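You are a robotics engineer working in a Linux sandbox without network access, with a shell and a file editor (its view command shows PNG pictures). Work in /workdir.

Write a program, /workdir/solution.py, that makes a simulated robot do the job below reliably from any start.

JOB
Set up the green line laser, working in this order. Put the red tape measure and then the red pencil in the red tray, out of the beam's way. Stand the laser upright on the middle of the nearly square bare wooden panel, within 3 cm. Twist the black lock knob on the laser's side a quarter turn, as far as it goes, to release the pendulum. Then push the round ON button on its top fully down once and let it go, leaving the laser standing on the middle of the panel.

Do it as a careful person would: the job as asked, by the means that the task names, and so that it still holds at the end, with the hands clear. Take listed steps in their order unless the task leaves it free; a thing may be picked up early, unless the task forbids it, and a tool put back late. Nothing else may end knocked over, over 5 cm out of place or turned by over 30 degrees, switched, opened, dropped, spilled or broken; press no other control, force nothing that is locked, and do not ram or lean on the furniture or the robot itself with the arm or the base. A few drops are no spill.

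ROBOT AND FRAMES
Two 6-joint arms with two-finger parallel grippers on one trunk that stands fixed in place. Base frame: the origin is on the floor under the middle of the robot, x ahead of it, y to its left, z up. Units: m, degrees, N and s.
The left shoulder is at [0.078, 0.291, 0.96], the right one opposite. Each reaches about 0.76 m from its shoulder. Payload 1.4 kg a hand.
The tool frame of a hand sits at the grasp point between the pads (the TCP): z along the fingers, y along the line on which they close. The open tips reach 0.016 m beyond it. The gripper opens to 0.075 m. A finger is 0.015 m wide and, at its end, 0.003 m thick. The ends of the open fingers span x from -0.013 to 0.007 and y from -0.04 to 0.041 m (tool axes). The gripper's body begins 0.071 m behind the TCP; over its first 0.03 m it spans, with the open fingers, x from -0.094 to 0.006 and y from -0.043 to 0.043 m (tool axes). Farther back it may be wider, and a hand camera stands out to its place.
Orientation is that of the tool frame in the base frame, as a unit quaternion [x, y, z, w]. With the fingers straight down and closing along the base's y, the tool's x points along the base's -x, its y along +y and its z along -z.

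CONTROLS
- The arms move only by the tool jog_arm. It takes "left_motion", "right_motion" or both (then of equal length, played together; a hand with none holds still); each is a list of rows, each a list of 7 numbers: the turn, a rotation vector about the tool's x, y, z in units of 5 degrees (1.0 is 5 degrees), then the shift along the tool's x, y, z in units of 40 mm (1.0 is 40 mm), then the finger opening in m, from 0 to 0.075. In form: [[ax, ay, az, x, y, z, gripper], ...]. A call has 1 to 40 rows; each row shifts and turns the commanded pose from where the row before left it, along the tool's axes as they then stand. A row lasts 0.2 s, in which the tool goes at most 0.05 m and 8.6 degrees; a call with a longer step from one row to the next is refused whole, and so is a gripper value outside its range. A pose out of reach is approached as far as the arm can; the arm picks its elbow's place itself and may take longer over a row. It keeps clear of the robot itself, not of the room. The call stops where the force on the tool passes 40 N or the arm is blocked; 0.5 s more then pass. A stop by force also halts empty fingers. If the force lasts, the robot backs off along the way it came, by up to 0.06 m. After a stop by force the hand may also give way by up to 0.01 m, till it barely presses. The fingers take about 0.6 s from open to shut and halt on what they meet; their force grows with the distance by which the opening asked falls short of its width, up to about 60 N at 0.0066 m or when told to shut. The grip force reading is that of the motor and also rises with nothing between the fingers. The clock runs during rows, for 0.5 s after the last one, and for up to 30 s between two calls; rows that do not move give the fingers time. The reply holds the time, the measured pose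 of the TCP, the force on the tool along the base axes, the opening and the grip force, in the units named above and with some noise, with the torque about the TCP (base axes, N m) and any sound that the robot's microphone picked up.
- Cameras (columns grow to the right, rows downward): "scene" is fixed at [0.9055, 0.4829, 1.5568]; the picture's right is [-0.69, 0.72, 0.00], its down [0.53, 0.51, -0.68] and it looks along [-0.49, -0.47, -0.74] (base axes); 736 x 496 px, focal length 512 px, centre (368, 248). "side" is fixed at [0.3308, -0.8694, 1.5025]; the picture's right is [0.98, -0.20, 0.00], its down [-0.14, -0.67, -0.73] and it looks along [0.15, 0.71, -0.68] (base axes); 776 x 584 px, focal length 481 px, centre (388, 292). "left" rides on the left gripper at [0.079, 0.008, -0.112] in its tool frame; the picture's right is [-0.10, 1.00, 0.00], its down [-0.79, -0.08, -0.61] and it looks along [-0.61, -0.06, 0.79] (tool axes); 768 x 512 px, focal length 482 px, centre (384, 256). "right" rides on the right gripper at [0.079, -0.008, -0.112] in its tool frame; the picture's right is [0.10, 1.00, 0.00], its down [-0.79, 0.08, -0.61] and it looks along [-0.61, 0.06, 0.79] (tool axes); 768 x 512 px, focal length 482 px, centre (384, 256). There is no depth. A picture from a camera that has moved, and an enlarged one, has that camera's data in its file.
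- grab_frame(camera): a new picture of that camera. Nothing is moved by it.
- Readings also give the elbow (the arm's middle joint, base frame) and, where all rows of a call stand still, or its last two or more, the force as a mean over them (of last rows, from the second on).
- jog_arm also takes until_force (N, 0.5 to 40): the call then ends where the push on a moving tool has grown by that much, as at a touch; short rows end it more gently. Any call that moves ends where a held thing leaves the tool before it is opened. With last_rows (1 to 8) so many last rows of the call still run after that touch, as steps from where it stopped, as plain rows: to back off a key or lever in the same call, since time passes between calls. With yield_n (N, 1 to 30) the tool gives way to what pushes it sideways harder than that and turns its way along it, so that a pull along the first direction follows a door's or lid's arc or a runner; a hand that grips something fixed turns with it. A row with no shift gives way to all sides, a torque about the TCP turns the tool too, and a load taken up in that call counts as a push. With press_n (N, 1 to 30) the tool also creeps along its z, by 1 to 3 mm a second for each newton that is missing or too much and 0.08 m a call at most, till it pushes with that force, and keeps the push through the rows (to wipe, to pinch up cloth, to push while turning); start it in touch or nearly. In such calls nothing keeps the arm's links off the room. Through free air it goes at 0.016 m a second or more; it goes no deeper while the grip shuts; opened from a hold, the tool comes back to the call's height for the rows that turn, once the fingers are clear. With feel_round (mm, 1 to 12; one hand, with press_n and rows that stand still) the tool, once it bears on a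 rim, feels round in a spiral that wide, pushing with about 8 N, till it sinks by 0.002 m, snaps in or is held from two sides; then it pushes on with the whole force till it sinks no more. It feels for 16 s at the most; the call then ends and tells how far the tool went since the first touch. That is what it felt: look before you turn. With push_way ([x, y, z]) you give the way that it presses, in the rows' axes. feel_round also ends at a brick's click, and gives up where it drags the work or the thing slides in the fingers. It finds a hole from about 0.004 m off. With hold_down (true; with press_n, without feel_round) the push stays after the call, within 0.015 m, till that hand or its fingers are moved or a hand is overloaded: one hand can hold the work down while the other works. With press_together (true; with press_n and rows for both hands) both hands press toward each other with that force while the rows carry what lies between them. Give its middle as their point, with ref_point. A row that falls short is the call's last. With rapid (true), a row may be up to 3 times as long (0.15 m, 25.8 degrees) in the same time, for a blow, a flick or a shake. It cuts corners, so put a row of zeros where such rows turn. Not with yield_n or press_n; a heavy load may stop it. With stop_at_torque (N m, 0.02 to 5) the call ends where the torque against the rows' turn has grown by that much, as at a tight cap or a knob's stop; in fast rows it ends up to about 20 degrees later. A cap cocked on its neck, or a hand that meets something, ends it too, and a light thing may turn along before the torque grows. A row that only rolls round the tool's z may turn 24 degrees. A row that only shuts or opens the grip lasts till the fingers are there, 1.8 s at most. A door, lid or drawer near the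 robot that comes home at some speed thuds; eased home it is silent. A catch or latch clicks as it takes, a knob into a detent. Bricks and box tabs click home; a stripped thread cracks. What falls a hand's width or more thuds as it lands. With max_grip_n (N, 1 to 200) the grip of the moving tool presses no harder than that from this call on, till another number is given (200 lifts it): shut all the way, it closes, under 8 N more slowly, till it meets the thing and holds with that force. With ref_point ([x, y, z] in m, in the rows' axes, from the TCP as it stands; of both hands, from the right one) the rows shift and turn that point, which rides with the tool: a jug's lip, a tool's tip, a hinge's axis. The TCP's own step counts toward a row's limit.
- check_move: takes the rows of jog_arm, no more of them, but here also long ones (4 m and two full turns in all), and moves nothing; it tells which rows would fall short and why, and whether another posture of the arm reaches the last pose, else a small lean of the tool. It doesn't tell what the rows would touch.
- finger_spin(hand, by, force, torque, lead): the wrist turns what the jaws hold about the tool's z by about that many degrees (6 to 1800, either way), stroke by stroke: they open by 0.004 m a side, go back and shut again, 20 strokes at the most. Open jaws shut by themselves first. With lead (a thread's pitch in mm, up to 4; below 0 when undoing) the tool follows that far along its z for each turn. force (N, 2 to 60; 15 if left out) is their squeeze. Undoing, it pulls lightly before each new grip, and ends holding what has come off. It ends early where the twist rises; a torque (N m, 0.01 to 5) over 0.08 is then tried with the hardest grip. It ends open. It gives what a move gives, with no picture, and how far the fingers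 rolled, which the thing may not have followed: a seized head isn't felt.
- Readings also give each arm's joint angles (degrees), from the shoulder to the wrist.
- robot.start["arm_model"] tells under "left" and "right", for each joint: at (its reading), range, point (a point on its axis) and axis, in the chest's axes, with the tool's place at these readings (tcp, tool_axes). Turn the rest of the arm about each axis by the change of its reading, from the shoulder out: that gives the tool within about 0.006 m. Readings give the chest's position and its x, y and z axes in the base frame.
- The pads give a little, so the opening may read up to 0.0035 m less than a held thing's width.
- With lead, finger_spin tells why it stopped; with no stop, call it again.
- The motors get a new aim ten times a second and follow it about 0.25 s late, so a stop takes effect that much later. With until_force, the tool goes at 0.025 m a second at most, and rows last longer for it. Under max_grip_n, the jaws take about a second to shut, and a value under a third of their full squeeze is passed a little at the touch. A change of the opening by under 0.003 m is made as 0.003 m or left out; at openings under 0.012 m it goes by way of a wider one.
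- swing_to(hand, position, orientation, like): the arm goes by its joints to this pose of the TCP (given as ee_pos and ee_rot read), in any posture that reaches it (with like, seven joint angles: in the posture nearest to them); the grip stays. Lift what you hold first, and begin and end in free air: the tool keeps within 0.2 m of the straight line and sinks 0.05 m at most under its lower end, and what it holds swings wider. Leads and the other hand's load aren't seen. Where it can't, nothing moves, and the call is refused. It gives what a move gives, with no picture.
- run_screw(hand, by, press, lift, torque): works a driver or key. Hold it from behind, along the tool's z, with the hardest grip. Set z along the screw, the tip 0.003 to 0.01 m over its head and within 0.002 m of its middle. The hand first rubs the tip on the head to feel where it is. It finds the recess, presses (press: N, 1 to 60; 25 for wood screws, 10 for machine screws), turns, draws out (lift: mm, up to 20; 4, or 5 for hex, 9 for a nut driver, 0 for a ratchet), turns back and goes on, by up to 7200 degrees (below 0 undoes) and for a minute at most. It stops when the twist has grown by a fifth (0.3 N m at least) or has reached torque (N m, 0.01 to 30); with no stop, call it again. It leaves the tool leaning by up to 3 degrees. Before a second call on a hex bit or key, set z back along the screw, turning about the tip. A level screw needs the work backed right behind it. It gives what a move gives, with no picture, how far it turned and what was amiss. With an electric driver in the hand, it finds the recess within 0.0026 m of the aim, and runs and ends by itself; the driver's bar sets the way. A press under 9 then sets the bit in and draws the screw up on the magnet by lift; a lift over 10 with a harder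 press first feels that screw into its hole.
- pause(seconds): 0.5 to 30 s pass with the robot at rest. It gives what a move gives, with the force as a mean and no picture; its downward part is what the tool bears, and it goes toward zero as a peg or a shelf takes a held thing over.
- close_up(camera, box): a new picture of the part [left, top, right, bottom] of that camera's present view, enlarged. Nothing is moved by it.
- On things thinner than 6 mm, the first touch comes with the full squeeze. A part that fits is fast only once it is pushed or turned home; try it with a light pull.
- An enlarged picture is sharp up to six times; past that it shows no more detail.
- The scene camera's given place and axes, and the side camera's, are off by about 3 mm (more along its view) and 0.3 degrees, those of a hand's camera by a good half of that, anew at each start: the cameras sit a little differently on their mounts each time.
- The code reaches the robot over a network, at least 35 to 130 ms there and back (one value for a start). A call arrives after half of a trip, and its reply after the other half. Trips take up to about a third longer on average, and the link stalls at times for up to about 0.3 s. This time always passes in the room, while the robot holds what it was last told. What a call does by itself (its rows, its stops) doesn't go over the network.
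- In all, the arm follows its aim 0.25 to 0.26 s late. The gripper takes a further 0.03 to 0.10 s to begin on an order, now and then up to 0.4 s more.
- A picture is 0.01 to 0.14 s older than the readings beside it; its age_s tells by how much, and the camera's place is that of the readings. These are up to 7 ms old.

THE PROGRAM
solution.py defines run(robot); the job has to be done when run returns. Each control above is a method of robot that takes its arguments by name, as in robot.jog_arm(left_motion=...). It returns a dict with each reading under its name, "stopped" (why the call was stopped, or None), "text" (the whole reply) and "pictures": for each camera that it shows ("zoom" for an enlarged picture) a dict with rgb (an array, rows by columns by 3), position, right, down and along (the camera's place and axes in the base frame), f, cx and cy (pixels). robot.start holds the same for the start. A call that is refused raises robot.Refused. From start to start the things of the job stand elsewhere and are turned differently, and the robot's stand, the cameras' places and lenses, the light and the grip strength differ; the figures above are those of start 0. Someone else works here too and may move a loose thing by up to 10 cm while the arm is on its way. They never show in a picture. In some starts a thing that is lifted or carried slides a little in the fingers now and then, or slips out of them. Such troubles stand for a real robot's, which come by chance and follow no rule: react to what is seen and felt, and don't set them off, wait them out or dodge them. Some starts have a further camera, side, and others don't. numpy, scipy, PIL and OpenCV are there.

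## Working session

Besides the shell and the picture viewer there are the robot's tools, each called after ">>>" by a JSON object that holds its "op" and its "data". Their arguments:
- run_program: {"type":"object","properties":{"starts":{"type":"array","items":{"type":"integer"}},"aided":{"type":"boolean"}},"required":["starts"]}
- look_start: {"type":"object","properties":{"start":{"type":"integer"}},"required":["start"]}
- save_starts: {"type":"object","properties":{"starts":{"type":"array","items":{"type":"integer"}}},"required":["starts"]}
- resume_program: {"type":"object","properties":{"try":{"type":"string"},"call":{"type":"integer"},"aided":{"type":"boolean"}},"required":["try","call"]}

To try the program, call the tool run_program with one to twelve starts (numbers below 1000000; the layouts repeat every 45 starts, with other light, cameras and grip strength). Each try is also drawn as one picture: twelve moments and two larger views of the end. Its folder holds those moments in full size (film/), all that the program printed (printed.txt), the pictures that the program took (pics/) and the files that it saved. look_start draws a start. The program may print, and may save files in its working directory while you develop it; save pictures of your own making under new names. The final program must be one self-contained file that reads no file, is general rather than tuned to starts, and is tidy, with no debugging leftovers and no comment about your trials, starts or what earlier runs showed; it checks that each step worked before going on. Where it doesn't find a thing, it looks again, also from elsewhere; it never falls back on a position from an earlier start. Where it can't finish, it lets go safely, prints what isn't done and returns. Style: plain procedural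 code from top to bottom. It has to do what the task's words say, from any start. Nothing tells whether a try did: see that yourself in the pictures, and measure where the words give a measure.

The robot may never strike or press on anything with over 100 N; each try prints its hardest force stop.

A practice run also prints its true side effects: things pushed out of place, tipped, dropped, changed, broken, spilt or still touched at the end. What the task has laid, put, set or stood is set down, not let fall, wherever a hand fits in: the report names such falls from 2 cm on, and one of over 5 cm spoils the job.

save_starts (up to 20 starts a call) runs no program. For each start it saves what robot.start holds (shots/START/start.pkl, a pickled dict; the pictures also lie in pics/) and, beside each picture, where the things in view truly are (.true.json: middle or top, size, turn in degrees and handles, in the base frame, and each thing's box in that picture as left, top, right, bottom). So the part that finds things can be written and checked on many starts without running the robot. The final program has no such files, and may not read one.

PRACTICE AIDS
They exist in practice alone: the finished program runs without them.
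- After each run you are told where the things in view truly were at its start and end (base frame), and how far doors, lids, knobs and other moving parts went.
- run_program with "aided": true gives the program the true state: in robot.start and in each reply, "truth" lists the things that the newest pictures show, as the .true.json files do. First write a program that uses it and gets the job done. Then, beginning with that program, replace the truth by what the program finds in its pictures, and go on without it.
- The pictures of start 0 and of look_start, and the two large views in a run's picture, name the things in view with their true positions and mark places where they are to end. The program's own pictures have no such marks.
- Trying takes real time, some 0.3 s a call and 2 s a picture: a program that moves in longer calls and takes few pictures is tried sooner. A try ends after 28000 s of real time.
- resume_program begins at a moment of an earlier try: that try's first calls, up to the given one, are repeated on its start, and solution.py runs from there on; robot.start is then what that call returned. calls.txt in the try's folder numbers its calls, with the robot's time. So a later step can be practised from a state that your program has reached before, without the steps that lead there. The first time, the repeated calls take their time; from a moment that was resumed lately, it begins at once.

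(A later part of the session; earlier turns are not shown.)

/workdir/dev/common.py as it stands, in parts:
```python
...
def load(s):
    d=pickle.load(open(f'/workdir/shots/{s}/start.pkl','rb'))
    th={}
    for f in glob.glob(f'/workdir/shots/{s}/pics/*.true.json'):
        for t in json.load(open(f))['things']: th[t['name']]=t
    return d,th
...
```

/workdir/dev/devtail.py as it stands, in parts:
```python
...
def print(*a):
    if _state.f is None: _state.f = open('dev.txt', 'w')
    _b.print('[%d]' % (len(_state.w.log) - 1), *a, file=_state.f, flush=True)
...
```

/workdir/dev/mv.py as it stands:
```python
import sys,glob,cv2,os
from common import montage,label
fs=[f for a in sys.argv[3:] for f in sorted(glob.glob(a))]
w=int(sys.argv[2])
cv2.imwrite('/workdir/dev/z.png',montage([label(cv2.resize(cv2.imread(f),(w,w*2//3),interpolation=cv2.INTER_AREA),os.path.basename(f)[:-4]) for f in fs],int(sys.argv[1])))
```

```bash
cd /workdir/dev && cat parts/e_plan.py
```

```text
# ---------------------------------------------------------------- choosing how to take and put things

CLUTTER_HEIGHT = 0.125
UNFIT = 20
MOVE_COST = 1.5
CARRY_HEIGHT = {"tape": 0.08, "pencil": 0.08, "laser": PANEL_HEIGHT + 0.03}
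OPENING = {"tape": OPEN, "laser": OPEN, "pencil": 0.034}
THING_POINTS = {"tape": discs(0, 0, (0.01,), 0.038)[::2], "laser": combinations((-0.035, 0.035), (-0.06, 0.045), (0.03,)),
                "pencil": combinations(np.linspace(-0.096, 0.096, 9), (0,), (0.005,))}
HAND_POINTS = np.r_[combinations((-0.094, -0.045, 0.006), (-0.05, 0, 0.05), (-0.071, -0.1)),
                    combinations((0.067, 0.092), (-0.02, 0.02), (-0.1, -0.125)), combinations((0.04,), (0,), (-0.11,)),
                    combinations((-0.09, -0.005), (-0.035, 0.035), (-0.165, -0.2))]


def hand_points(opening):
    return np.r_[finger_points(opening), finger_points(opening) * (1, -1, 1), HAND_POINTS]


def pointing(yaw, tilt):
    """A tool that points down, and by tilt toward the bearing yaw."""
    return turn("z", yaw) @ turn("y", 180 - np.asarray(tilt))


def lifted(pose, height):
    return shift(0, 0, height) @ pose


def backed(pose, distance):
    return pose @ shift(0, 0, -np.asarray(distance))


def strain_of(arm, poses):
    """Cost of coming near the joints' limits."""
    postures = rough_postures(arm, poses)
    room = np.minimum(postures - LOWEST, HIGHEST - postures)
    return UNFIT * (room.min(-1) < 0) + (np.clip(1 - room / COMFORT, 0, 2) ** 2).sum(-1)


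def gap_to(name, pose, points):
    """How near a set of points comes to a thing; the tray is only its walls."""
    local = (points - pose[:3, 3]) @ pose[:3, :3]
    beside = (np.abs(local[..., :2]) - THINGS[name].size[:2]).max(-1)
    if name == "tray":
        beside = np.abs(beside + 0.004) - 0.004
    return np.maximum(beside, local[..., 2] - THINGS[name].size[2]).min(-1)


def crowding_of(known, points, leave_out=(), wanted=0.025):
    """Cost of bringing a set of points near the known things."""
    gap = np.min([gap_to(name, pose, points) for name, pose in known.items() if name not in leave_out], 0)
    return 3 * np.clip(1 - gap / wanted, 0, None) ** 2 + UNFIT / 4 * (gap < 0) * (1 - gap / 0.002)


def far_side(known):
    """The level direction across the row of things, away from the robot."""
    x, y, _ = known["panel"][:3, 3] - known["tray"][:3, 3]
    away = np.array([y, -x, 0]) / np.hypot(x, y)
    return away * np.sign(away @ known["panel"][:3, 3])


def hazard_of(known, poses, opening, leave_out):
    """Cost of a hand near the known things, near the bench, or low over the far side, where other tools lie."""
    points = placed(poses, hand_points(opening))
    heights = points[..., 2] - BENCH_Z
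    beyond = (points - poses[..., None, :3, 3]) @ far_side(known)
    clutter = (np.clip(CLUTTER_HEIGHT - heights, 0, None) * np.clip(beyond - 0.03, 0, None)).max(-1) / 0.003
    low = np.clip(1 - heights[..., -len(HAND_POINTS):].min(-1) / 0.04, 0, None)
    return crowding_of(known, points, leave_out) + clutter + 6 * low ** 2


def grips_of(name):
    """Ways to take a thing, in its frame: where to aim, how it is then held, and a cost."""
    if name == "laser":
        yaws, skews, tilts, offsets = (-90, 90), (0,), range(-30, 61, 6), (0,)
    elif name == "tape":
        yaws, skews, tilts, offsets = (0, 90, 180, 270), (-12, 0, 12), range(-8, 57, 8), (0,)
    else:
        yaws, skews, tilts, offsets = (0, 180), (-15, 0, 15), range(0, 51, 10), (-0.05, -0.025, 0, 0.025, 0.05)
    yaw, skew, tilt, offset = combinations(yaws, skews, tilts, offsets).T
    tip = -placed(pointing(0, tilt), finger_points(0))[..., 2].min(-1)
    place = shift(offset, 0, {"laser": 0.05, "tape": 0.006, "pencil": 0.0}[name] + tip)
    cost = ((tilt - 15) / 50) ** 2 + (skew / 25) ** 2 + (offset / 0.06) ** 2
    return place @ pointing(yaw + skew, tilt), place @ pointing(yaw, tilt), cost


def hover_distance(poses):
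    """How far back along the tool the fingers clear everything on the bench."""
    return (BENCH_Z + CLUTTER_HEIGHT + 0.025 - poses[..., 2, 3]) / -poses[..., 2, 2]


def carry_path(name, start, goal, spin, count):
    """Level poses of a thing on its way, turning mostly late, once it has left its neighbours."""
    part = np.linspace(0, 1, count)
    x, y = (start[..., k, 3, None] * (1 - part) + goal[..., k, 3, None] * part for k in (0, 1))
    yaw = yaw_of(start)[..., None] + np.asarray(spin)[..., None] * part ** 1.3
    return standing(x, y, BENCH_Z + CARRY_HEIGHT[name], yaw)


def best_route(job, arm, name, starts, holds, costs, goals, goal_costs):
    """The cheapest pairing of a hold and a goal: (cost, index of the hold, goal, turn on the way)."""
    tools = goals @ holds[:, None]
    totals = costs[:, None] + goal_costs + strain_of(arm, tools)
    hold, goal = np.unravel_index(np.argsort(totals, None)[:3000], totals.shape)
    totals = totals[hold, goal] + hazard_of(job.known, tools[hold, goal], OPENING[name], (name, "panel"))
    spin = wrapped(yaw_of(goals[goal]) - yaw_of(starts[hold]))
    spins = np.stack([spin, spin - 360 * np.sign(spin)])
    paths = carry_path(name, starts[hold], goals[goal], spins, 10)
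    totals = totals + strain_of(arm, paths @ holds[hold, None]).max(-1) + (spins / 200) ** 2
    way, best = np.unravel_index(totals.argmin(), totals.shape)
    return totals[way, best], hold[best], goals[goal[best]], spins[way, best]


def plan_move(job, name, goals, goal_costs):
    """The best hand and grip to take a thing and put it at one of the goals."""
    aims, holds, costs = grips_of(name)
    tools = job.known[name] @ aims
    starts = tools @ np.linalg.inv(holds)
    costs = costs + np.max([hazard_of(job.known, backed(tools, distance), OPENING[name], (name, "panel"))
                            for distance in (0, 0.03, 0.06)], 0)
    costs += crowding_of(job.known, placed(tools, hand_points(OPENING[name])), set(job.known) - {"panel"}, 0.008)
    plans = []
    for arm in job.arms.values():
        taking = costs + strain_of(arm, tools) + strain_of(arm, backed(tools, hover_distance(tools))) / 2
        few = np.argsort(taking + strain_of(arm, lifted(tools, CARRY_HEIGHT[name])))[:60]
        cost, k, goal, spin = best_route(job, arm, name, starts[few], holds[few], taking[few], goals, goal_costs)
        plans.append(SimpleNamespace(cost=cost, arm=arm, aim=aims[few[k]], hold=holds[few[k]], goal=goal, spin=spin))
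    return min(plans, key=lambda plan: plan.cost)


def tray_goals(job, name):
    """Places in the tray and their costs; the tape measure goes to one side, to leave the pencil room."""
    x, y, yaw = combinations(np.linspace(-0.06, 0.06, 7), np.linspace(-0.055, 0.055, 11), range(0, 360, 15)).T
    goals = job.known["tray"] @ standing(x, y, TRAY_FLOOR, yaw)
    costs = crowding_of(job.known, placed(goals, THING_POINTS[name]), (name,), 0.02)
    if name == "tape":
        costs += (np.clip(0.035 - np.abs(y), 0, None) / 0.02) ** 2 + (np.clip(0.05 - np.abs(x), 0, None) / 0.06) ** 2
    keep = costs < costs.min() + 2
    return goals[keep], costs[keep]


def knob_grips():
    """Tool poses that pinch the knob's fin, in the frame of the upright fin, and their costs."""
    side, tilt = combinations((1, -1), range(0, 73, 6)).T
    tools = pointing(90 * side, tilt * side)
    reach = placed(tools, finger_points(0))[..., 1].max(-1)
    level = placed(tools, [[0, 0, 0.007]])[:, 0, 2]
    return shift(0, 0.001 - reach, -level) @ tools, ((tilt - 62) / 40) ** 2 + 0.5 * (side < 0)


def twist_costs(job, lasers):
    """Costs of twisting the knob, by arm, pose of the laser and grip."""
    grips, costs = knob_grips()
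    tools = (lasers @ KNOB)[:, None, None] @ turn("y", np.linspace(LOCKED, FREE + 10, 5)) @ grips[:, None]
    tools = np.concatenate([tools, backed(tools[:, :, [0, -1]], 0.06)], 2)
    costs = costs + hazard_of(job.known, tools, 0.02, ("laser",)).max(-1)
    return np.array([costs + 2 * strain_of(arm, tools).max(-1) for arm in job.arms.values()])


def panel_goals(job):
    """The laser on the middle of the panel, at every turn."""
    return standing(*job.known["panel"][:2, 3], BENCH_Z + PANEL_HEIGHT, np.arange(0, 360, 7.5))


def laser_goals(job):
    """Where to stand the laser, and the cost of getting from there to a twist of its knob on the panel.

    It may take several holds to turn the knob toward a hand; the laser's old place serves for changing hold.
    """
    middle = panel_goals(job)
    aside = standing(*job.laser_home[:2, 3] - 0.02 * far_side(job.known)[:2], BENCH_Z, yaw_of(middle))
    goals = np.r_[middle, aside]
    costs = np.r_[twist_costs(job, middle).min((0, 2)), np.full(len(aside), np.inf)]
    detour = np.repeat([0, 2 * MOVE_COST], len(middle))
    _, holds, grip_costs = grips_of("laser")
    tools = lifted(goals, 0.03) @ holds[:, None]
    handling = grip_costs[:, None] / 2 + hazard_of(job.known, goals @ holds[:, None], OPEN, ("laser", "panel"))
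    handling = np.concatenate([handling + 1.5 * strain_of(arm, tools) for arm in job.arms.values()])
    for _ in range(3):
        onward = (handling + costs).min(1, keepdims=True)
        costs = np.minimum(costs, MOVE_COST + detour + (handling + onward).min(0))
    return goals, costs
```

```bash
cd /workdir/dev && cat parts/f_steps.py; cat devtail.py build.sh dv.sh
```

```text
# ---------------------------------------------------------------- looking and getting about

GOOD_MATCH = {"tray": 0.45, "panel": 0.45, "laser": 0.55, "tape": 0.75, "pencil": 0.6}
SURE_MATCH = 0.85


def travel(arm, goal):
    """Go to a posture by the joints, raised enough to pass over everything on the bench."""
    start = arm.joints + arm.offsets
    for rise in range(0, 40, 3):
        leg = np.linspace(start, goal, 12) + rise * RAISING
        if placed(forward(arm.name, leg), hand_points(OPEN))[..., 2].min() > BENCH_Z + CLUTTER_HEIGHT:
            break
    return jog(arm, [leg[0], leg[-1], goal], pace=0.035)


def park(job, but=None):
    for arm in job.arms.values():
        if arm is not but and np.abs(arm.joints + arm.offsets - PARKED[arm.name]).max() > 10:
            travel(arm, PARKED[arm.name])


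def survey(job, arm, target):
    """Look at a place from three very different postures, which calibrates the hand."""
    park(job, but=arm)
    x, y, _ = target - SHOULDERS[arm.name]
    heading = np.degrees(np.arctan2(y, x))
    views = []
    for posture in ((-12, 22, 92, 55, 0, -55), (0, 14, 106, 28, 0, 0), (12, 28, 82, 60, 0, 55)):
        travel(arm, np.array(posture) + (heading, 0, 0, 0, 0, 0))
        views.append(hand_view(job, arm))
    return views


def snapshot(job, camera):
    return view_of(job.robot.grab_frame(camera=camera)["pictures"][camera])


def close_view(job, camera, name, pose):
    """An enlarged picture of a thing's place from a fixed camera."""
    view = job.cameras[camera]
    size = np.array(view.clear.shape[::-1])
    pixels = hull_of(view, pose, THINGS[name].body)
    half = size * np.clip(0.7 * (np.ptp(pixels, axis=0) / size).max(), 0.1, 0.5)
    middle = np.clip((pixels.min(0) + pixels.max(0)) / 2, half, size - half)
    box = np.r_[np.ceil(middle - half), np.floor(middle + half)].astype(int)
    return view_of(job.robot.close_up(camera=camera, box=box.tolist())["pictures"]["zoom"])


def measure(job, view, name, pose):
    """Fit a thing that rests near this pose: (match, pose)."""
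    before = pose  # dev
    match, pose = refine(view, name, job.known, resting(job.known, name, pose),
                         (0.02, 0.02, 0.001 * (name == "laser"), 0, 0, 10))
    print('confirm', name, 'f%.0f' % view.f, round(match, 2), (twist_between(before, pose) * [1000, 1000, 1000, 1, 1, 1]).round(1)[[0, 1, 2, 5]], pose[:3, 3].round(4), yaw_of(pose).round(1))  # dev
    return match, pose


def accept(job, name, fits):
    """Note the first sure fit of a thing, or else the best that is good enough. Tells whether there is one."""
    best = GOOD_MATCH[name]
    for match, pose in fits:
        if match > best:
            best, job.known[name] = match, pose
        if best > SURE_MATCH:
            break
    return best > GOOD_MATCH[name]


def find_from_afar(job, name):
    park(job)
    return accept(job, name, (measure(job, close_view(job, camera, name, pose), name, pose) for camera in job.cameras
                              for _, pose in search(snapshot(job, camera), name, job.known)[:2]))


def find_by_hand(job, name):
    return accept(job, name, (measure(job, view, name, pose) for arm, bearing in product(job.arms.values(), (0, -40))
                              for view in survey(job, arm, placed(standing(*SHOULDERS[arm.name], bearing), [[1, 0, 0]])[0])
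                              for _, pose in search(view, name, job.known)[:1]))


def find(job, name):
    """Look for a thing where it was, then everywhere with the fixed cameras, then with the hands' cameras."""
    last = job.known.pop(name, None)
    if last is not None and accept(job, name, [measure(job, close_view(job, "scene", name, last), name, last)]):
        return
    if not find_from_afar(job, name) and not find_by_hand(job, name):
        raise GiveUp(f"the {name} is nowhere to be seen")


def spot(job, arm, name):
    """Measure a thing from the hand: the view, or None if the thing isn't about where it was thought to be."""
    view = hand_view(job, arm)
    match, pose = measure(job, view, name, job.known[name])
    change = twist_between(job.known[name], pose)
    if match < 0.8 * GOOD_MATCH[name] or np.linalg.norm(change[:3]) > 0.025 or np.linalg.norm(change[3:]) > 15:
        return None
    job.known[name] = pose
    return view


def back_out(arm, distance):
    relax(arm)
    glide(arm, backed(tool_pose(arm), distance), 0.01)


def approach(job, arm, name, aim, far, near, opening):
    """Close in on a tool pose that is given in the thing's frame, from far to near behind it.

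    The thing is measured anew on the way. Gives the last view, or None if the thing has moved.
    """
    park(job, but=arm)
    arm.opening = OPEN
    if not travel(arm, posture_for(arm, job.known[name] @ backed(aim, far))) or not spot(job, arm, name):
        return None
    for distance in (near + 0.015, near):
        view = glide(arm, job.known[name] @ backed(aim, distance)) and spot(job, arm, name)
        if not view:
            break
    else:
        set_fingers(arm, opening)
        if settle(arm, job.known[name] @ backed(aim, near), (0.003, 0.001 if opening == OPEN else 0.002, 0.003)):
            return view
    back_out(arm, 0.04)
    return None


# ---------------------------------------------------------------- taking and putting

RAKE_STROKE = 0.1
WIDTH = {"tape": (0.061, 0.073), "pencil": (0.004, 0.016), "laser": (0.063, 0.073), "fin": (0.004, 0.0105)}


def clear_distance(name, grip):
    """How far back along the tool the fingers are just clear of the thing."""
    distances = np.arange(0.02, 0.15, 0.004)
    gaps = gap_to(name, np.eye(4), placed(backed(grip, distances), finger_points(0)))
    return distances[np.argmax(gaps > 0.006)]


def holds(arm, name):
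    return arm.opening == 0 and WIDTH[name][0] < arm.width < WIDTH[name][1]


def pinch(arm, name, aim):
    """Move in and shut the fingers. Tells whether they hold the thing; if not, they are opened and drawn back."""
    start, opening = tool_pose(arm), arm.opening
    if glide(arm, aim, 0.006) and miss_of(arm, aim)[2] > -0.008 and settle(arm, aim, (0.003, 0.002, 0.002), tries=2):
        set_fingers(arm, 0)
        print('width', name, arm.width, (miss_of(arm, aim) * 1000).round(1))  # dev
        if holds(arm, name):
            return True
        set_fingers(arm, opening)
    print('pinch failed', (miss_of(arm, aim) * 1000).round(1))  # dev
    back_out(arm, miss_of(arm, start)[2] + 0.02)
    return False


def check_hold(job, name, plan):
    """See how the laser hangs in the fingers, in case it has slid. Tells whether the thing is still held."""
    if name == "laser" and holds(plan.arm, name):
        view = hand_view(job, plan.arm)
        tool = tool_pose(plan.arm)
        match, pose = refine(view, name, job.known, tool @ np.linalg.inv(plan.hold), (0.01, 0.01, 0.015, 5, 5, 2))
        print('hold', round(match, 2), (twist_between(tool @ np.linalg.inv(plan.hold), pose) * [1000, 1000, 1000, 1, 1, 1]).round(1), plan.arm.width)  # dev
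        if match > 0.7 * GOOD_MATCH[name]:
            plan.hold = np.linalg.inv(pose) @ tool
    return holds(plan.arm, name)


def carry(job, name, plan):
    """Lift the held thing and carry it to above its goal. Tells whether it is still held."""
    arm = plan.arm
    path = carry_path(name, job.known[name] @ plan.aim @ np.linalg.inv(plan.hold), plan.goal, plan.spin, 25)
    if not glide(arm, path[0] @ plan.hold, 0.008) or not check_hold(job, name, plan):
        return False
    settle(arm, path[0] @ plan.hold, 0.004)
    if not holds(arm, name) or not follow(arm, path[1:] @ plan.hold, 0.02) or not check_hold(job, name, plan):
        return False
    print('carried', arm.width, (miss_of(arm, path[-1] @ plan.hold) * 1000).round(1))  # dev
    settle(arm, path[-1] @ plan.hold, 0.003)
    return holds(arm, name)


def put_down(name, plan):
    """Lower the thing till it bears its own weight. Tells whether it was held up to then."""
    arm, goal = plan.arm, plan.goal @ plan.hold
    arrived = glide(arm, lifted(goal, 0.012), 0.01) and glide(arm, lifted(goal, -0.004), 0.004) and holds(arm, name)
    print('down', (twist_between(goal, tool_pose(arm)) * [1000, 1000, 1000, 1, 1, 1]).round(1), arm.reply[arm.name + "_wrist_force"], arm.width)  # dev
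    relax(arm)
    print('relaxed', (twist_between(goal, tool_pose(arm)) * [1000, 1000, 1000, 1, 1, 1]).round(1), arm.reply[arm.name + "_wrist_force"])  # dev
    return arrived


def move(job, name, plan):
    """One go at carrying out a plan to move a thing. Tells whether the thing was lifted."""
    arm = plan.arm
    print('plan', name, arm.name, round(plan.cost, 1), round(plan.spin), plan.goal[:3, 3].round(3))  # dev
    if plan.cost > UNFIT:
        raise GiveUp(f"the {name} is out of reach")
    far, near = hover_distance(job.known[name] @ plan.aim), clear_distance(name, plan.aim)
    if not approach(job, arm, name, plan.aim, far, near, OPENING[name]):
        return False
    if not pinch(arm, name, job.known[name] @ plan.aim):
        return False
    if not (carry(job, name, plan) and put_down(name, plan)) and holds(arm, name):
        lower_to_rest(job, arm)
    job.known[name] = tool_pose(arm) @ np.linalg.inv(plan.hold)
    set_fingers(arm, OPENING[name])
    glide(arm, backed(tool_pose(arm), near + 0.02) if name == "laser" else lifted(tool_pose(arm), 0.06), 0.01)
    return True


def rake_pencil(job, arm):
    """Pull the nearer end of the pencil toward the arm with the shut fingertips, so that it comes within easy reach."""
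    pencil = job.known["pencil"]
    shoulder = placed(np.linalg.inv(pencil), [SHOULDERS[arm.name]])[0]
    behind = np.sign(shoulder) * (0.045, -0.022, 0)
    bearing, tilt = combinations((-20, 0, 20), range(10, 51, 5)).T
    frames = standing(*behind, np.degrees(np.arctan2(*(behind - shoulder)[1::-1])) + bearing)
    aims = frames @ shift([[0], [-RAKE_STROKE]], 0, 0.0005) @ pointing(0, tilt) @ shift(-0.006, 0, -0.015)
    costs = (strain_of(arm, pencil @ aims) + hazard_of(job.known, pencil @ aims, 0, ("pencil",))).sum(0)
    costs += (bearing / 20) ** 2 + (tilt / 40) ** 2
    start, end = aims[:, costs.argmin()]
    print('rake', costs.min().round(1), bearing[costs.argmin()], tilt[costs.argmin()])  # dev
    if costs.min() > UNFIT:
        raise GiveUp("the pencil is out of reach")
    if approach(job, arm, "pencil", start, hover_distance(pencil @ start), 0.025, 0):
        pencil = job.known["pencil"]
        if glide(arm, pencil @ start, 0.006) and settle(arm, pencil @ start, 0.003, tries=1):
            glide(arm, pencil @ end, 0.008)
        print('raked', (twist_between(pencil @ end, tool_pose(arm)) * 1000)[:3].round(1), arm.reply[arm.name + "_wrist_force"])  # dev
        glide(arm, lifted(tool_pose(arm), 0.07), 0.01)


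def lower_to_rest(job, arm):
    """Lower what the hand holds till it rests on something."""
    for _ in range(12):
        goal = lifted(tool_pose(arm), -0.015)
        if not glide(arm, goal, 0.005) or tool_pose(arm)[2, 3] > goal[2, 3] + 0.008:
            break
    relax(arm)


# ---------------------------------------------------------------- the steps

TRIES = 8
CENTRED = 0.015
AWKWARD = 3.5
CLEAR_RIDGE = 0.6


def lies_in_tray(job, arm, name):
    """Whether a thing that has just left the hand is in the tray."""
    tray = job.known["tray"]
    if name == "tape":
        if not spot(job, arm, name):
            find(job, name)
        return lies_over(job.known, "tray", *job.known[name][:2, 3])
    if apart(job.known[name], tray) > 0.18:
        return False
    set_fingers(arm, OPEN)
    if ridge_in_tray(hand_view(job, arm), tray) > CLEAR_RIDGE:
        return True
    park(job)
    views = [hand_view(job, arm)] + [close_view(job, camera, "tray", tray) for camera in job.cameras]
    return any(ridge_in_tray(view, tray) > CLEAR_RIDGE for view in views) or not find_from_afar(job, name)


def stow(job, name):
    """Put a thing in the tray."""
    rakes = 2 if name == "pencil" else 0
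    for _ in range(TRIES):
        find(job, "tray")
        find(job, name)
        plan = plan_move(job, name, *tray_goals(job, name))
        if plan.cost > AWKWARD and rakes:
            rakes -= 1
            rake_pencil(job, min(job.arms.values(), key=lambda arm: apart(shift(*SHOULDERS[arm.name]), job.known[name])))
        elif move(job, name, plan) and lies_in_tray(job, plan.arm, name):
            return
    raise GiveUp(f"the {name} could not be put in the tray")


def off_centre(job):
    return apart(job.known["laser"], job.known["panel"])


def stand_laser(job, for_twist=False):
    """See that the laser stands on the middle of the panel; for a twist, with its knob toward a hand."""
    for _ in range(TRIES):
        park(job)
        find(job, "panel")
        find(job, "laser")
        laser = job.known["laser"]
        goals, costs = laser_goals(job) if for_twist else (panel_goals(job), np.zeros(len(panel_goals(job))))
        print('off centre', off_centre(job).round(4))  # dev
        if off_centre(job) < CENTRED and not (for_twist and twist_costs(job, laser[None]).min()
                                              > min(plan_move(job, "laser", goals, costs).cost + MOVE_COST, UNFIT)):
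            return
        move(job, "laser", plan_move(job, "laser", goals, costs))
    raise GiveUp("the laser could not be stood on the middle of the panel")


def twist(job):
    """One go at twisting the knob to its stop. Tells whether it is seen there."""
    costs = twist_costs(job, job.known["laser"][None])[:, 0]
    hand, choice = np.unravel_index(costs.argmin(), costs.shape)
    arm, grip = job.arms[HANDS[hand]], knob_grips()[0][choice]
    print('twist', arm.name, choice, costs.min())  # dev
    view = approach(job, arm, "laser", KNOB @ turn("y", LOCKED) @ grip, 0.065, 0.022, 0.026)
    if not view:
        return False
    angle = fin_angle(view, job.known["laser"])
    print('fin', angle)  # dev
    path = job.known["laser"] @ KNOB @ turn("y", np.linspace(LOCKED, FREE + 6, 20)) @ grip
    if not pinch(arm, "fin", path[0]):
        return False
    follow(arm, path[1:], 0.012)
    print('turned', (twist_between(path[-1], tool_pose(arm)) * [1000, 1000, 1000, 1, 1, 1]).round(1), arm.width, arm.reply[arm.name + "_wrist_force"], arm.reply[arm.name + "_moment"])  # dev
    set_fingers(arm, 0.03)
    back_out(arm, 0.045)
    set_fingers(arm, OPEN)
    view = spot(job, arm, "laser")
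    print('fin', view and fin_angle(view, job.known["laser"]))  # dev
    return bool(view) and abs(fin_angle(view, job.known["laser"]) - FREE) < 5


def press(job):
    """One go at pushing the button down. Tells whether it has clicked or the lamp has come on."""
    yaw, tilt = combinations(range(0, 360, 15), range(0, 46, 5)).T
    grips = BUTTON @ pointing(yaw, tilt) @ shift(-np.minimum(0.0004 * tilt, 0.005), 0, -0.015)
    tools = job.known["laser"] @ grips
    costs = np.array([strain_of(arm, tools) + strain_of(arm, backed(tools, 0.05)) + (tilt / 25) ** 2
                      + hazard_of(job.known, tools, OPEN, ("laser",)) for arm in job.arms.values()])
    hand, choice = np.unravel_index(costs.argmin(), costs.shape)
    arm, grip = job.arms[HANDS[hand]], grips[choice]
    print('press', arm.name, yaw[choice], tilt[choice], costs.min())  # dev
    if not approach(job, arm, "laser", lifted(grip, 0.01), 0.05, 0.008, 0):
        return False
    touch = job.known["laser"] @ grip
    glide(arm, lifted(touch, 0.008), 0.006)
    settle(arm, lifted(touch, 0.008), (0.0015, 0.0015, 0.003))
    arm.clicks = 0
    glide(arm, lifted(touch, -0.012), 0.004)
    for _ in range(3):
        clicked = arm.clicks > 0
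        print('pushed', clicked, (twist_between(touch, tool_pose(arm)) * [1000, 1000, 1000, 1, 1, 1]).round(1), arm.reply[arm.name + "_wrist_force"])  # dev
        glide(arm, lifted(tool_pose(arm), -0.006), 0.004)
        if clicked:
            break
    print('pushed', arm.clicks, (twist_between(touch, tool_pose(arm)) * [1000, 1000, 1000, 1, 1, 1]).round(1), arm.reply[arm.name + "_wrist_force"])  # dev
    relax(arm)
    glide(arm, lifted(touch, 0.035), 0.01)
    set_fingers(arm, OPEN)
    view = spot(job, arm, "laser")
    lit = bool(view) and lamp_is_lit(view, job.known["laser"])
    return arm.clicks > 0 or lit


def work_on_laser(job, action, failure):
    for _ in range(TRIES):
        stand_laser(job, for_twist=action is twist)
        if action(job):
            return
    raise GiveUp(failure)


def run(robot):
    job = SimpleNamespace(robot=robot, known={}, cloth=None, arms={hand: new_arm(robot, hand) for hand in HANDS},
                          cameras={camera: view_of(robot.start["pictures"][camera])
                                   for camera in ("scene", "side") if camera in robot.start["pictures"]})
    try:
        for name in THINGS:
            find(job, name)
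        job.laser_home = job.known["laser"]
        map_cloth(job)
        survey(job, job.arms["left"], (job.known["laser"] + job.known["panel"])[:3, 3] / 2)
        survey(job, job.arms["right"], job.known["tape"][:3, 3])
        stow(job, "tape")
        stow(job, "pencil")
        work_on_laser(job, twist, "the knob could not be twisted")
        work_on_laser(job, press, "the button could not be pushed")
        stand_laser(job)
    except GiveUp as trouble:
        print("Not done:", trouble)  # say


# ---- development logging ----
import pickle as _pickle, builtins as _b, traceback as _tb
np.set_printoptions(suppress=True, linewidth=200, precision=4)
_state = SimpleNamespace(w=None, f=None, n=0, lags=[])
def print(*a):
    if _state.f is None: _state.f = open('dev.txt', 'w')
    _b.print('[%d]' % (len(_state.w.log) - 1), *a, file=_state.f, flush=True)
def debug_view(view, name, pose, extra=()):
    im = np.ascontiguousarray((np.clip(view.rgb, 0, 1) ** 0.8 * 255).astype(np.uint8)[..., ::-1])
    im[~view.clear] = im[~view.clear] // 2 + np.uint8([40, 0, 0])
    for part in (visible_parts(view, name, pose) if name else []) + list(extra):
        cv2.polylines(im, [np.clip(hull_of(view, pose, part), -5000, 5000).round().astype(np.int32)], True, (0, 255, 255), 1)
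    _state.n += 1
    cv2.imwrite('v%03d_%02d_%s.jpg' % (len(_state.w.log) - 1, _state.n, name), im)
_refine = refine
def refine(view, name, known, pose, *a):
    m, p = _refine(view, name, known, pose, *a)
    debug_view(view, name, p)
    _pickle.dump(dict(png=cv2.imencode('.png', (view.rgb * 255).round().astype(np.uint8))[1], clear=np.packbits(view.clear), pose=view.pose, f=view.f,
                      centre=view.centre, name=name, known=dict(known), prior=pose, args=a, out=(m, p)), open('r%03d_%02d.pkl' % (len(_state.w.log) - 1, _state.n), 'wb'))
    return m, p
class _Log:
    def __init__(self, robot):
        self._r = robot; self.Refused = robot.Refused; self.start = robot.start; self.log = []
        self._add('start', {}, robot.start)
    def _add(self, name, kw, r):
        rr = {k: v for k, v in r.items() if k != 'pictures'}
        rr['pictures'] = {c: {a: b for a, b in p.items() if a != 'rgb'} for c, p in r.get('pictures', {}).items()}
        self.log.append((name, kw, rr))
    def __getattr__(self, name):
        f = getattr(self._r, name)
        def g(**kw):
            try:
                r = f(**kw)
            except self.Refused as e:
                self.log.append((name, kw, {'refused': str(e), 'pictures': {}})); raise
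            self._add(name, kw, r)
            return r
        return g
_run = run
def run(robot):
    _state.w = w = _Log(robot); _state.f = None
    try:
        _run(w)
    except Exception:
        print(_tb.format_exc()); _b.print(_tb.format_exc()[-300:])
    finally:
        _pickle.dump(_state.lags, open('lags.pkl', 'wb'))
        _pickle.dump(w.log, open('log.pkl', 'wb'))
#!/bin/bash
cd /workdir/dev
if [ "$1" = final ]; then cat parts/*.py | grep -v '  # dev$' > ../solution.py; else cat parts/*.py devtail.py | sed 's/^\( *\)print(\(.*\))  # say$/\1_b.print(\2)/' > ../solution.py; fi
python -m py_compile ../solution.py && wc -l ../solution.py
#!/bin/bash
# dv.sh run_start from to
grep -v 'located\|mount\|settle\| miss' /workdir/runs/$(printf %03d ${1%_*})_start${1#*_}/dev.txt | cut -c1-170 | awk -F'[][]' -v a=${2:-0} -v b=${3:-9999} '$2>=a && $2<=b || !/^\[/'
```

```bash
cd /workdir/dev && export OMP_NUM_THREADS=1; sed -n 1,200p ../runs/014_start96/dev.txt | awk -F'[][]' '$2>=40 && $2<=60' | cut -c1-150; ls ../runs/014_start96 | grep '^v0[45]'; echo; ./dv.sh 14_99 62 82;  ls ../runs/014_start99 | grep '^v0[67]'; echo; ./dv.sh 14_117 0 84; ls ../runs/014_start117 | grep '^v0[017]'
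```

```text
[41]   mount [ 1.   -0.25 -2.25]
[41]   located 121 of 135
[41]   miss [ 1.1  0.7 -0.4 -0.3 -0.3 -0.2] 121
[42] confirm tray f2343 1.0 [ 0. -0.  0.  0.] [ 0.527  -0.4752  0.72  ] 95.5
[43] confirm tape f3435 1.0 [ 0. -0.  0.  0.] [ 0.6488 -0.2534  0.72  ] 7.6
[43] plan tape right 0.7 -2 [ 0.49  -0.439  0.724]
[46]   mount [ 1.   -0.25 -2.25]
[46]   located 89 of 111
[46]   miss [-0.6  2.  -0.4 -0.2  0.1  0.1] 89
[46] confirm tape f482 0.79 [-1.4 -0.1  0.   0.4] [ 0.6474 -0.2535  0.72  ] 8.0
[49]   mount [ 1.   -0.25 -2.25]
[49]   located 80 of 96
[49]   miss [-0.8 -2.5 -0.8 -0.2  0.2 -0.2] 80
[49] confirm tape f482 0.6 [ 3.8  0.7  0.  88.8] [ 0.6512 -0.2528  0.72  ] 96.8
[52] confirm tray f2343 0.67 [ 0. -0.  0. -0.] [ 0.527  -0.4753  0.72  ] 95.5
[53] confirm tape f3435 1.0 [ 1.4  0.   0.  -0.5] [ 0.6487 -0.2535  0.72  ] 7.5
[53] plan tape right 0.7 -2 [ 0.49  -0.439  0.724]
[56]   mount [ 1.   -0.25 -2.25]
[56]   located 83 of 112
[56]   miss [0.1 0.7 0.1 0.  0.1 0.1] 83
[56] confirm tape f482 0.77 [-1.5 -0.5  0.  -0.5] [ 0.6472 -0.254   0.72  ] 7.0
[59]   mount [ 1.   -0.25 -2.25]
[59]   located 79 of 106
[59]   miss [ 0.1 -0.2 -0.2  0.1  0.   0. ] 79
[59] confirm tape f482 0.49 [  4.2   1.4   0.  -17.3] [ 0.6514 -0.2526  0.72  ] -10.3
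v042_07_tray.jpg
v043_08_tape.jpg
v046_09_tape.jpg
v049_10_tape.jpg
v052_11_tray.jpg
v053_12_tape.jpg
v056_13_tape.jpg
v059_14_tape.jpg

[62] confirm tape f2114 0.79 [ 4.4  6.5 -2.1 24. ] [ 0.5128 -0.5533  0.724 ] 106.5
[63] confirm tray f1906 0.93 [ 0.4 -0.3  0.  -0.2] [ 0.4704 -0.5245  0.72  ] 97.5
[64] confirm pencil f2128 0.91 [ 0.1  0.1  0.  -0. ] [ 0.5308 -0.2674  0.72  ] 53.7
[64] plan pencil right 1.4 14 [ 0.457 -0.506  0.724]
[67] confirm pencil f482 0.51 [2.7 2.9 0.  0.1] [ 0.5335 -0.2645  0.72  ] 53.8
[70] confirm pencil f482 0.49 [ 0.1 -0.3  0.   0.1] [ 0.5337 -0.2647  0.72  ] 53.9
[73] confirm pencil f482 0.45 [-0.4 -0.2  0.  -0.1] [ 0.5333 -0.265   0.72  ] 53.8
[76] confirm tray f1906 0.69 [-0.4  0.5  0.   0.1] [ 0.47  -0.524  0.72 ] 97.6
[77] confirm pencil f2114 0.86 [-2.9 -2.8  0.  -0.2] [ 0.5307 -0.2675  0.72  ] 53.7
[77] plan pencil right 1.4 14 [ 0.456 -0.506  0.724]
[80] confirm pencil f482 0.5 [ 2.7  2.1  0.  -0.1] [ 0.5334 -0.2655  0.72  ] 53.6
v061_11_tape.jpg
v062_12_tape.jpg
v063_13_tray.jpg
v064_14_pencil.jpg
v067_15_pencil.jpg
v070_16_pencil.jpg
v073_17_pencil.jpg
v076_18_tray.jpg
v077_19_pencil.jpg

[4] confirm tray f1318 0.55 [ 4.2  0.1 -7.7 -0. ] [ 0.0313 -0.6231  0.72  ] 146.3
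[6] confirm tray f1912 0.87 [0.3 0.3 0.3 0. ] [ 0.0269 -0.6293  0.72  ] -33.9
[8] confirm panel f2385 0.39 [-3.7  2.   0.6 -0.3] [ 0.2924 -0.2893  0.72  ] 45.1
[10] confirm panel f2196 1.0 [-1.4  1.7 -4.3 -0. ] [ 0.2905 -0.3042  0.72  ] 45.0
[12] confirm laser f2385 0.7 [-0.7 -0.  -0.2  1. ] [ 0.426  -0.108   0.7219] -21.5
[14] confirm laser f3832 0.83 [ 0.7 -1.7  3.1 -0.1] [ 0.426  -0.1226  0.7219] -22.0
[16] confirm tape f2368 0.98 [ 0.1  1.1 -0.8 77. ] [ 0.1822 -0.4582  0.72  ] 78.0
[18] confirm pencil f2385 0.83 [-2.3 -1.1  0.1  0.6] [ 0.251  -0.4192  0.72  ] -48.5
[19] confirm pencil f2368 0.18 [ -9.8   1.6   0.  -10. ] [ 0.6303 -0.2815  0.72  ] -16.6
[21] confirm pencil f3210 1.0 [ 1.1 -1.5 -0.3  0.1] [ 0.249  -0.4292  0.72  ] -48.7
[47] confirm tray f1318 0.55 [4.4 6.2 0.  0.2] [ 0.0313 -0.6231  0.72  ] -33.7
[48] confirm tape f2385 0.99 [ 0.  -0.   0.   0.1] [ 0.1823 -0.4583  0.72  ] 78.1
[48] plan tape right 1.8 -52 [ 0.083 -0.618  0.724]
[51] confirm tape f482 0.87 [-0.  -0.3  0.  -0.1] [ 0.1822 -0.4586  0.72  ] 78.0
[54] confirm tape f482 0.83 [-0.7 -0.3  0.  -0.6] [ 0.1815 -0.459   0.72  ] 77.5
[57] confirm tape f482 0.82 [-0.3 -0.3  0.   0.2] [ 0.1812 -0.4592  0.72  ] 77.7
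[60] width tape 0.0673 [ 2.  -1.7  1.4]
[62] carried 0.0673 [-0.5 -2.8  2.7]
[64] down [ 0.3 -0.6  2.9 -0.  -0.1  0. ] [-0.2, 5.3, 5.8] 0.0673
[65] relaxed [-0.2 -0.5  3.1 -0.  -0.1  0. ] [-0.3, -0.8, 2.4]
[69] confirm tape f482 0.4 [-3.5 -0.9 -3.1  0.5] [ 0.0793 -0.6192  0.724 ] 26.8
[70] confirm tape f2385 0.0 [ 0.   0.  -3.1  0. ] [ 0.0827 -0.6183  0.724 ] 26.3
[73] confirm tape f2385 0.99 [ 0.2  0.8 -1.  30.3] [ 0.0834 -0.6199  0.724 ] 26.8
[74] confirm tray f1329 0.54 [ 0. -0.  0.  0.] [ 0.0313 -0.6231  0.72  ] -33.7
[75] confirm pencil f2385 0.83 [16.1 -5.9  0.   0.1] [ 0.2651 -0.4352  0.72  ] -48.6
[75] plan pencil right 2.2 -15 [ 0.019 -0.641  0.724]
[78] confirm pencil f482 0.35 [ 1.  -1.5  0.  -0.1] [ 0.2662 -0.4367  0.72  ] -48.7
[79] confirm tray f1329 0.53 [ 0. -0.  0. -0.] [ 0.0314 -0.6231  0.72  ] -33.7
[80] confirm pencil f2370 0.83 [ 0.  0.  0. -0.] [ 0.2652 -0.4352  0.72  ] -48.6
[80] plan pencil right 2.2 -15 [ 0.019 -0.641  0.724]
[83] confirm pencil f482 0.37 [ 1.3 -1.6  0.   0. ] [ 0.2665 -0.4368  0.72  ] -48.6
[84] confirm tray f1329 0.54 [0. 0. 0. 0.] [ 0.0314 -0.6231  0.72  ] -33.7
v004_01_tray.jpg
v006_02_tray.jpg
v008_03_panel.jpg
v010_04_panel.jpg
v012_05_laser.jpg
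v014_06_laser.jpg
v016_07_tape.jpg
v018_08_pencil.jpg
v019_09_pencil.jpg
v070_17_tape.jpg
v073_18_tape.jpg
v074_19_tray.jpg
v075_20_pencil.jpg
v078_21_pencil.jpg
v079_22_tray.jpg
```

```bash
cd /workdir/dev && export OMP_NUM_THREADS=1; python mv.py 2 760 ../runs/014_start96/v046* ../runs/014_start96/v049* ../runs/014_start99/v064* ../runs/014_start99/v073* ../runs/014_start117/v075* ../runs/014_start117/v078*
```

```text
(no output)
```

View /workdir/dev/z.png

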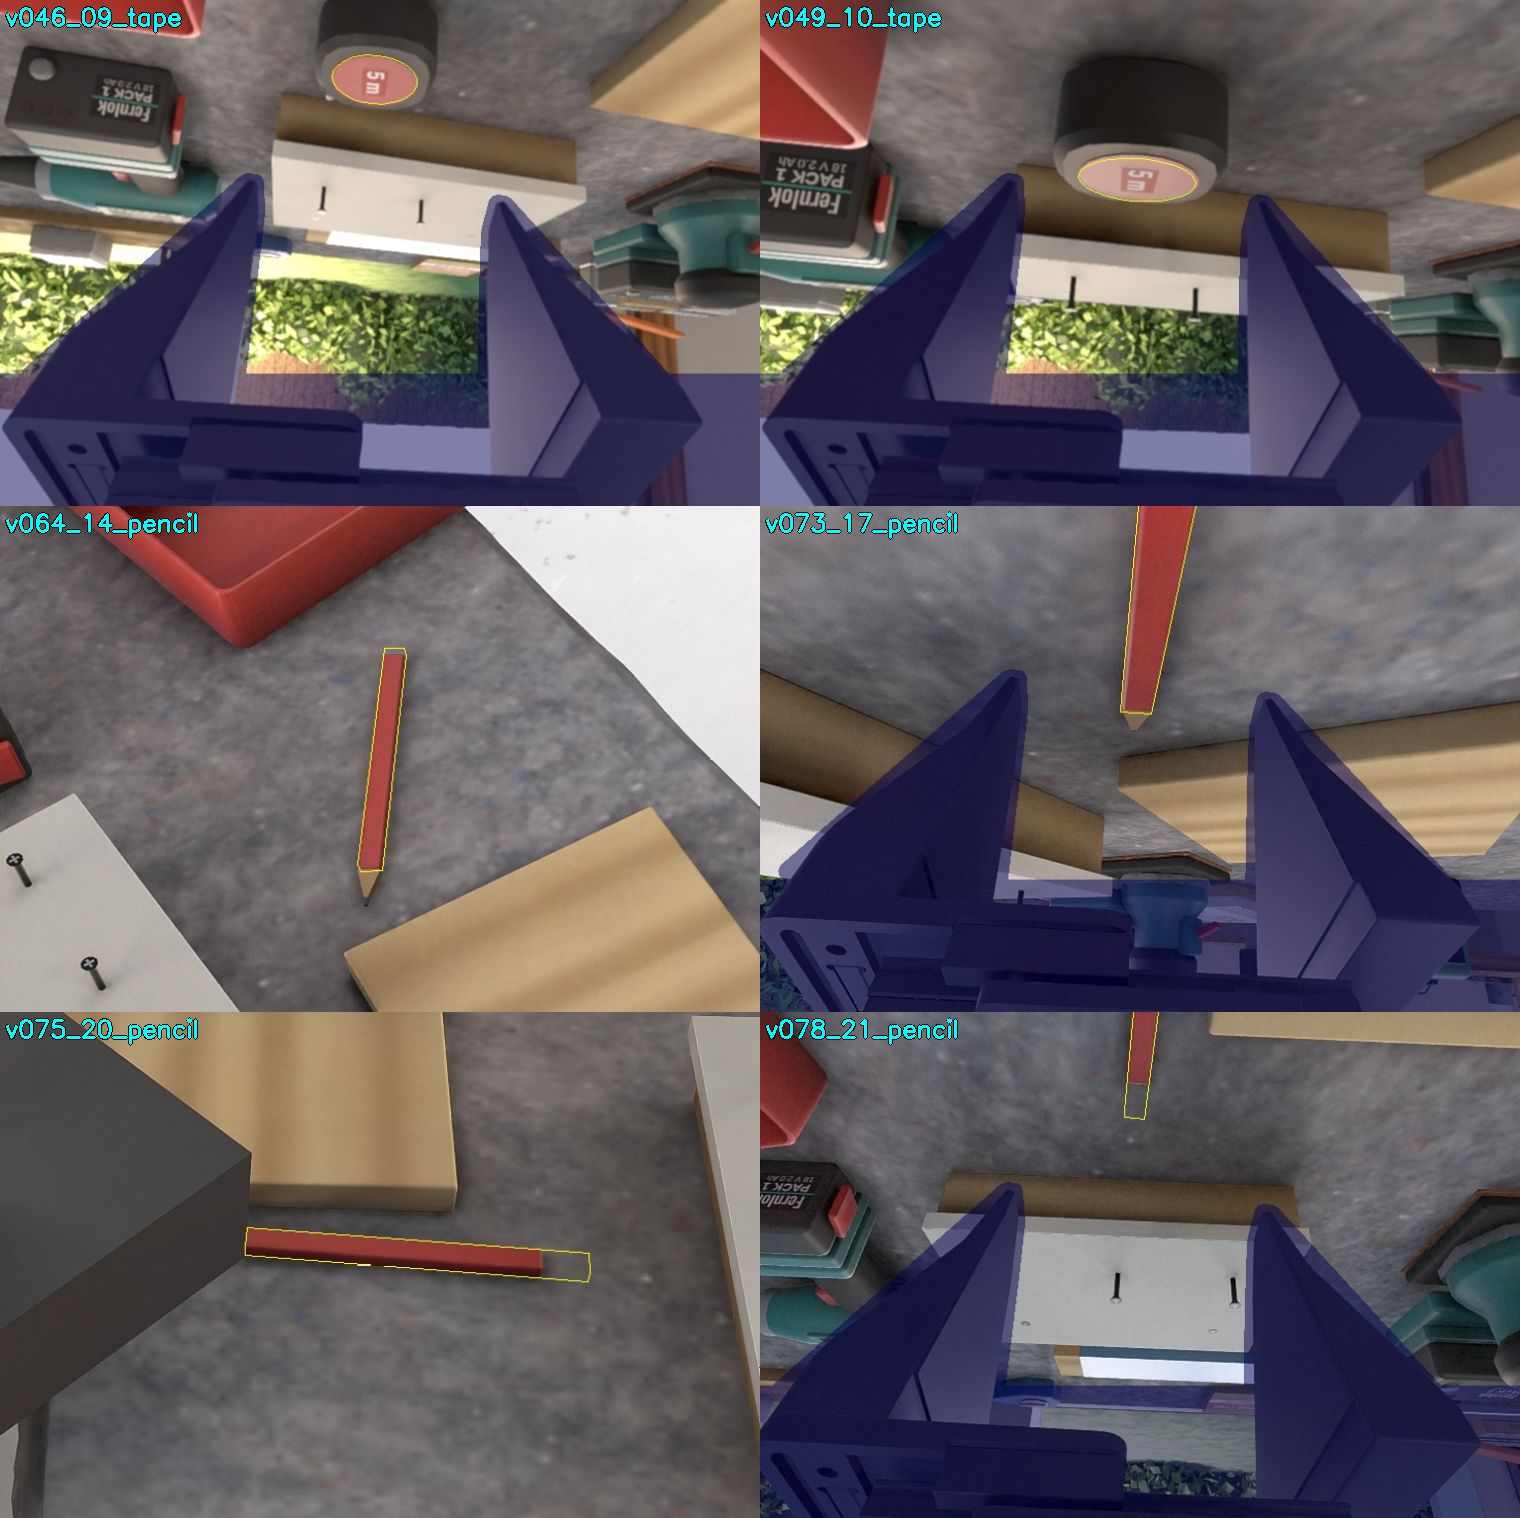

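```bash
cd /workdir/dev && cat tsee.py st.py rp.py lib.py; python - <<'E'
import json,glob
f=glob.glob('../shots/1/**/*.true.json',recursive=True)[0]
for t in json.load(open(f)):
    print(t if not isinstance(t,dict) else {k:t[k] for k in t if k in('name','size','middle','top','turn')})
E
```

```text
import sys,time
from common import load,save,montage,label,np
from lib import *
N={'tray':'coffee pod tray','panel':'bare wood panel','laser':'line laser','tape':'tape measure','pencil':"carpenter's pencil"}
for s in range(int(sys.argv[1]),int(sys.argv[2])):
    d,th=load(s); v=view_of(d['pictures'][sys.argv[3]]); known={}; o='%2d'%s; t=time.time()
    for n in N:
        f=search(v,n,known)
        if not f: o+=f' | {n} NONE'; continue
        known[n]=P=f[0][1]; e=(P[:2,3]-th[N[n]]['centre'][:2])*1000; per=THINGS[n].period
        ey=(yaw_of(P)-th[N[n]]['yaw']+per/2)%per-per/2 if n!='tape' else 0
        oth=max([m for m,p in f if apart(p,P)>0.05]+[0])
        o+=' | %.2f/%.2f %2.0f %3.0f%s'%(f[0][0],oth,np.hypot(*e),ey,' BAD' if np.hypot(*e)>28 or abs(ey)>8 else '')
    print(o,'%.1fs'%(time.time()-t),flush=True)
import re,sys,numpy as np
rows=[l for f in('o1.txt','o2.txt') for l in open(f)]
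for k,n in enumerate('tray panel laser tape pencil'.split()):
    a=[(float(m[1]),float(m[2]),l[:2],'BAD' in l.split('|')[k+1]) for l in rows for m in [re.search(r'([\d.]+)/([\d.]+)',l.split('|')[k+1])] if m]
    g=sorted(x for x in a if not x[3])
    print(n,len(a),'lowest good',[(x[0],x[2]) for x in g[:4]],'highest false',sorted([(x[1],x[2]) for x in a])[-3:],'bad',[(x[0],x[2]) for x in a if x[3]])
from lib import *
name=sys.argv[1]
for f in sorted(sum([glob.glob('/workdir/runs/%03d_*/r*.pkl'%int(k)) if k.isdigit() else glob.glob(rundir(k)+'/r*.pkl') for k in sys.argv[2:]],[])):
    v,d=replay(f)
    if d['name']!=name: continue
    t=time.time(); m,P=refine(v,name,d['known'],d['prior'],*d['args'])
    print(f[14:],'%.2f -> %.2f'%(d['out'][0],m),(twist_between(d['out'][1],P)*[1000,1000,1000,1,1,1]).round(1)[[0,1,2,5]],P[:3,3],'%.1fs'%(time.time()-t))
import glob,sys,time
from common import load,save,montage,label,np,runlog,runpics,rgb,rundir,pickle
for _f in sorted(glob.glob('/workdir/dev/parts/*.py')): exec(compile(open(_f).read(),_f,'exec'))
N={'tray':'coffee pod tray','panel':'bare wood panel','laser':'line laser','tape':'tape measure','pencil':"carpenter's pencil"}
def true_known(th): return {n:standing(*th[N[n]]['centre'][:2],0.72,th[N[n]]['yaw']) for n in N}
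def replay(f):
    d=pickle.load(open(f,'rb')); im=cv2.imdecode(d['png'],1)
    v=view_of(dict(rgb=im,position=d['pose'][:3,3],right=d['pose'][:3,0],down=d['pose'][:3,1],along=d['pose'][:3,2],f=d['f'],cx=d['centre'][0]+.5,cy=d['centre'][1]+.5))
    v.clear=np.unpackbits(d['clear'])[:im.shape[0]*im.shape[1]].reshape(im.shape[:2])>0
    return v,d
def crop(v,pt,r,n=400,draw=()):
    c=project(v,np.asarray(pt)); r=r*v.f/np.linalg.norm(pt-v.pose[:3,3]); k=2*r/n
    im=cv2.warpAffine((v.rgb**0.6*255).astype(np.uint8),np.array([[k,0,c[0]-r],[0,k,c[1]-r]]),(n,n),flags=cv2.INTER_CUBIC|cv2.WARP_INVERSE_MAP)
    for P,pts,col in draw: cv2.polylines(im,[((hull_of(v,P,pts)-(c-r))/k).round().astype(np.int32)],True,col,1)
    return im
time_s
things
```

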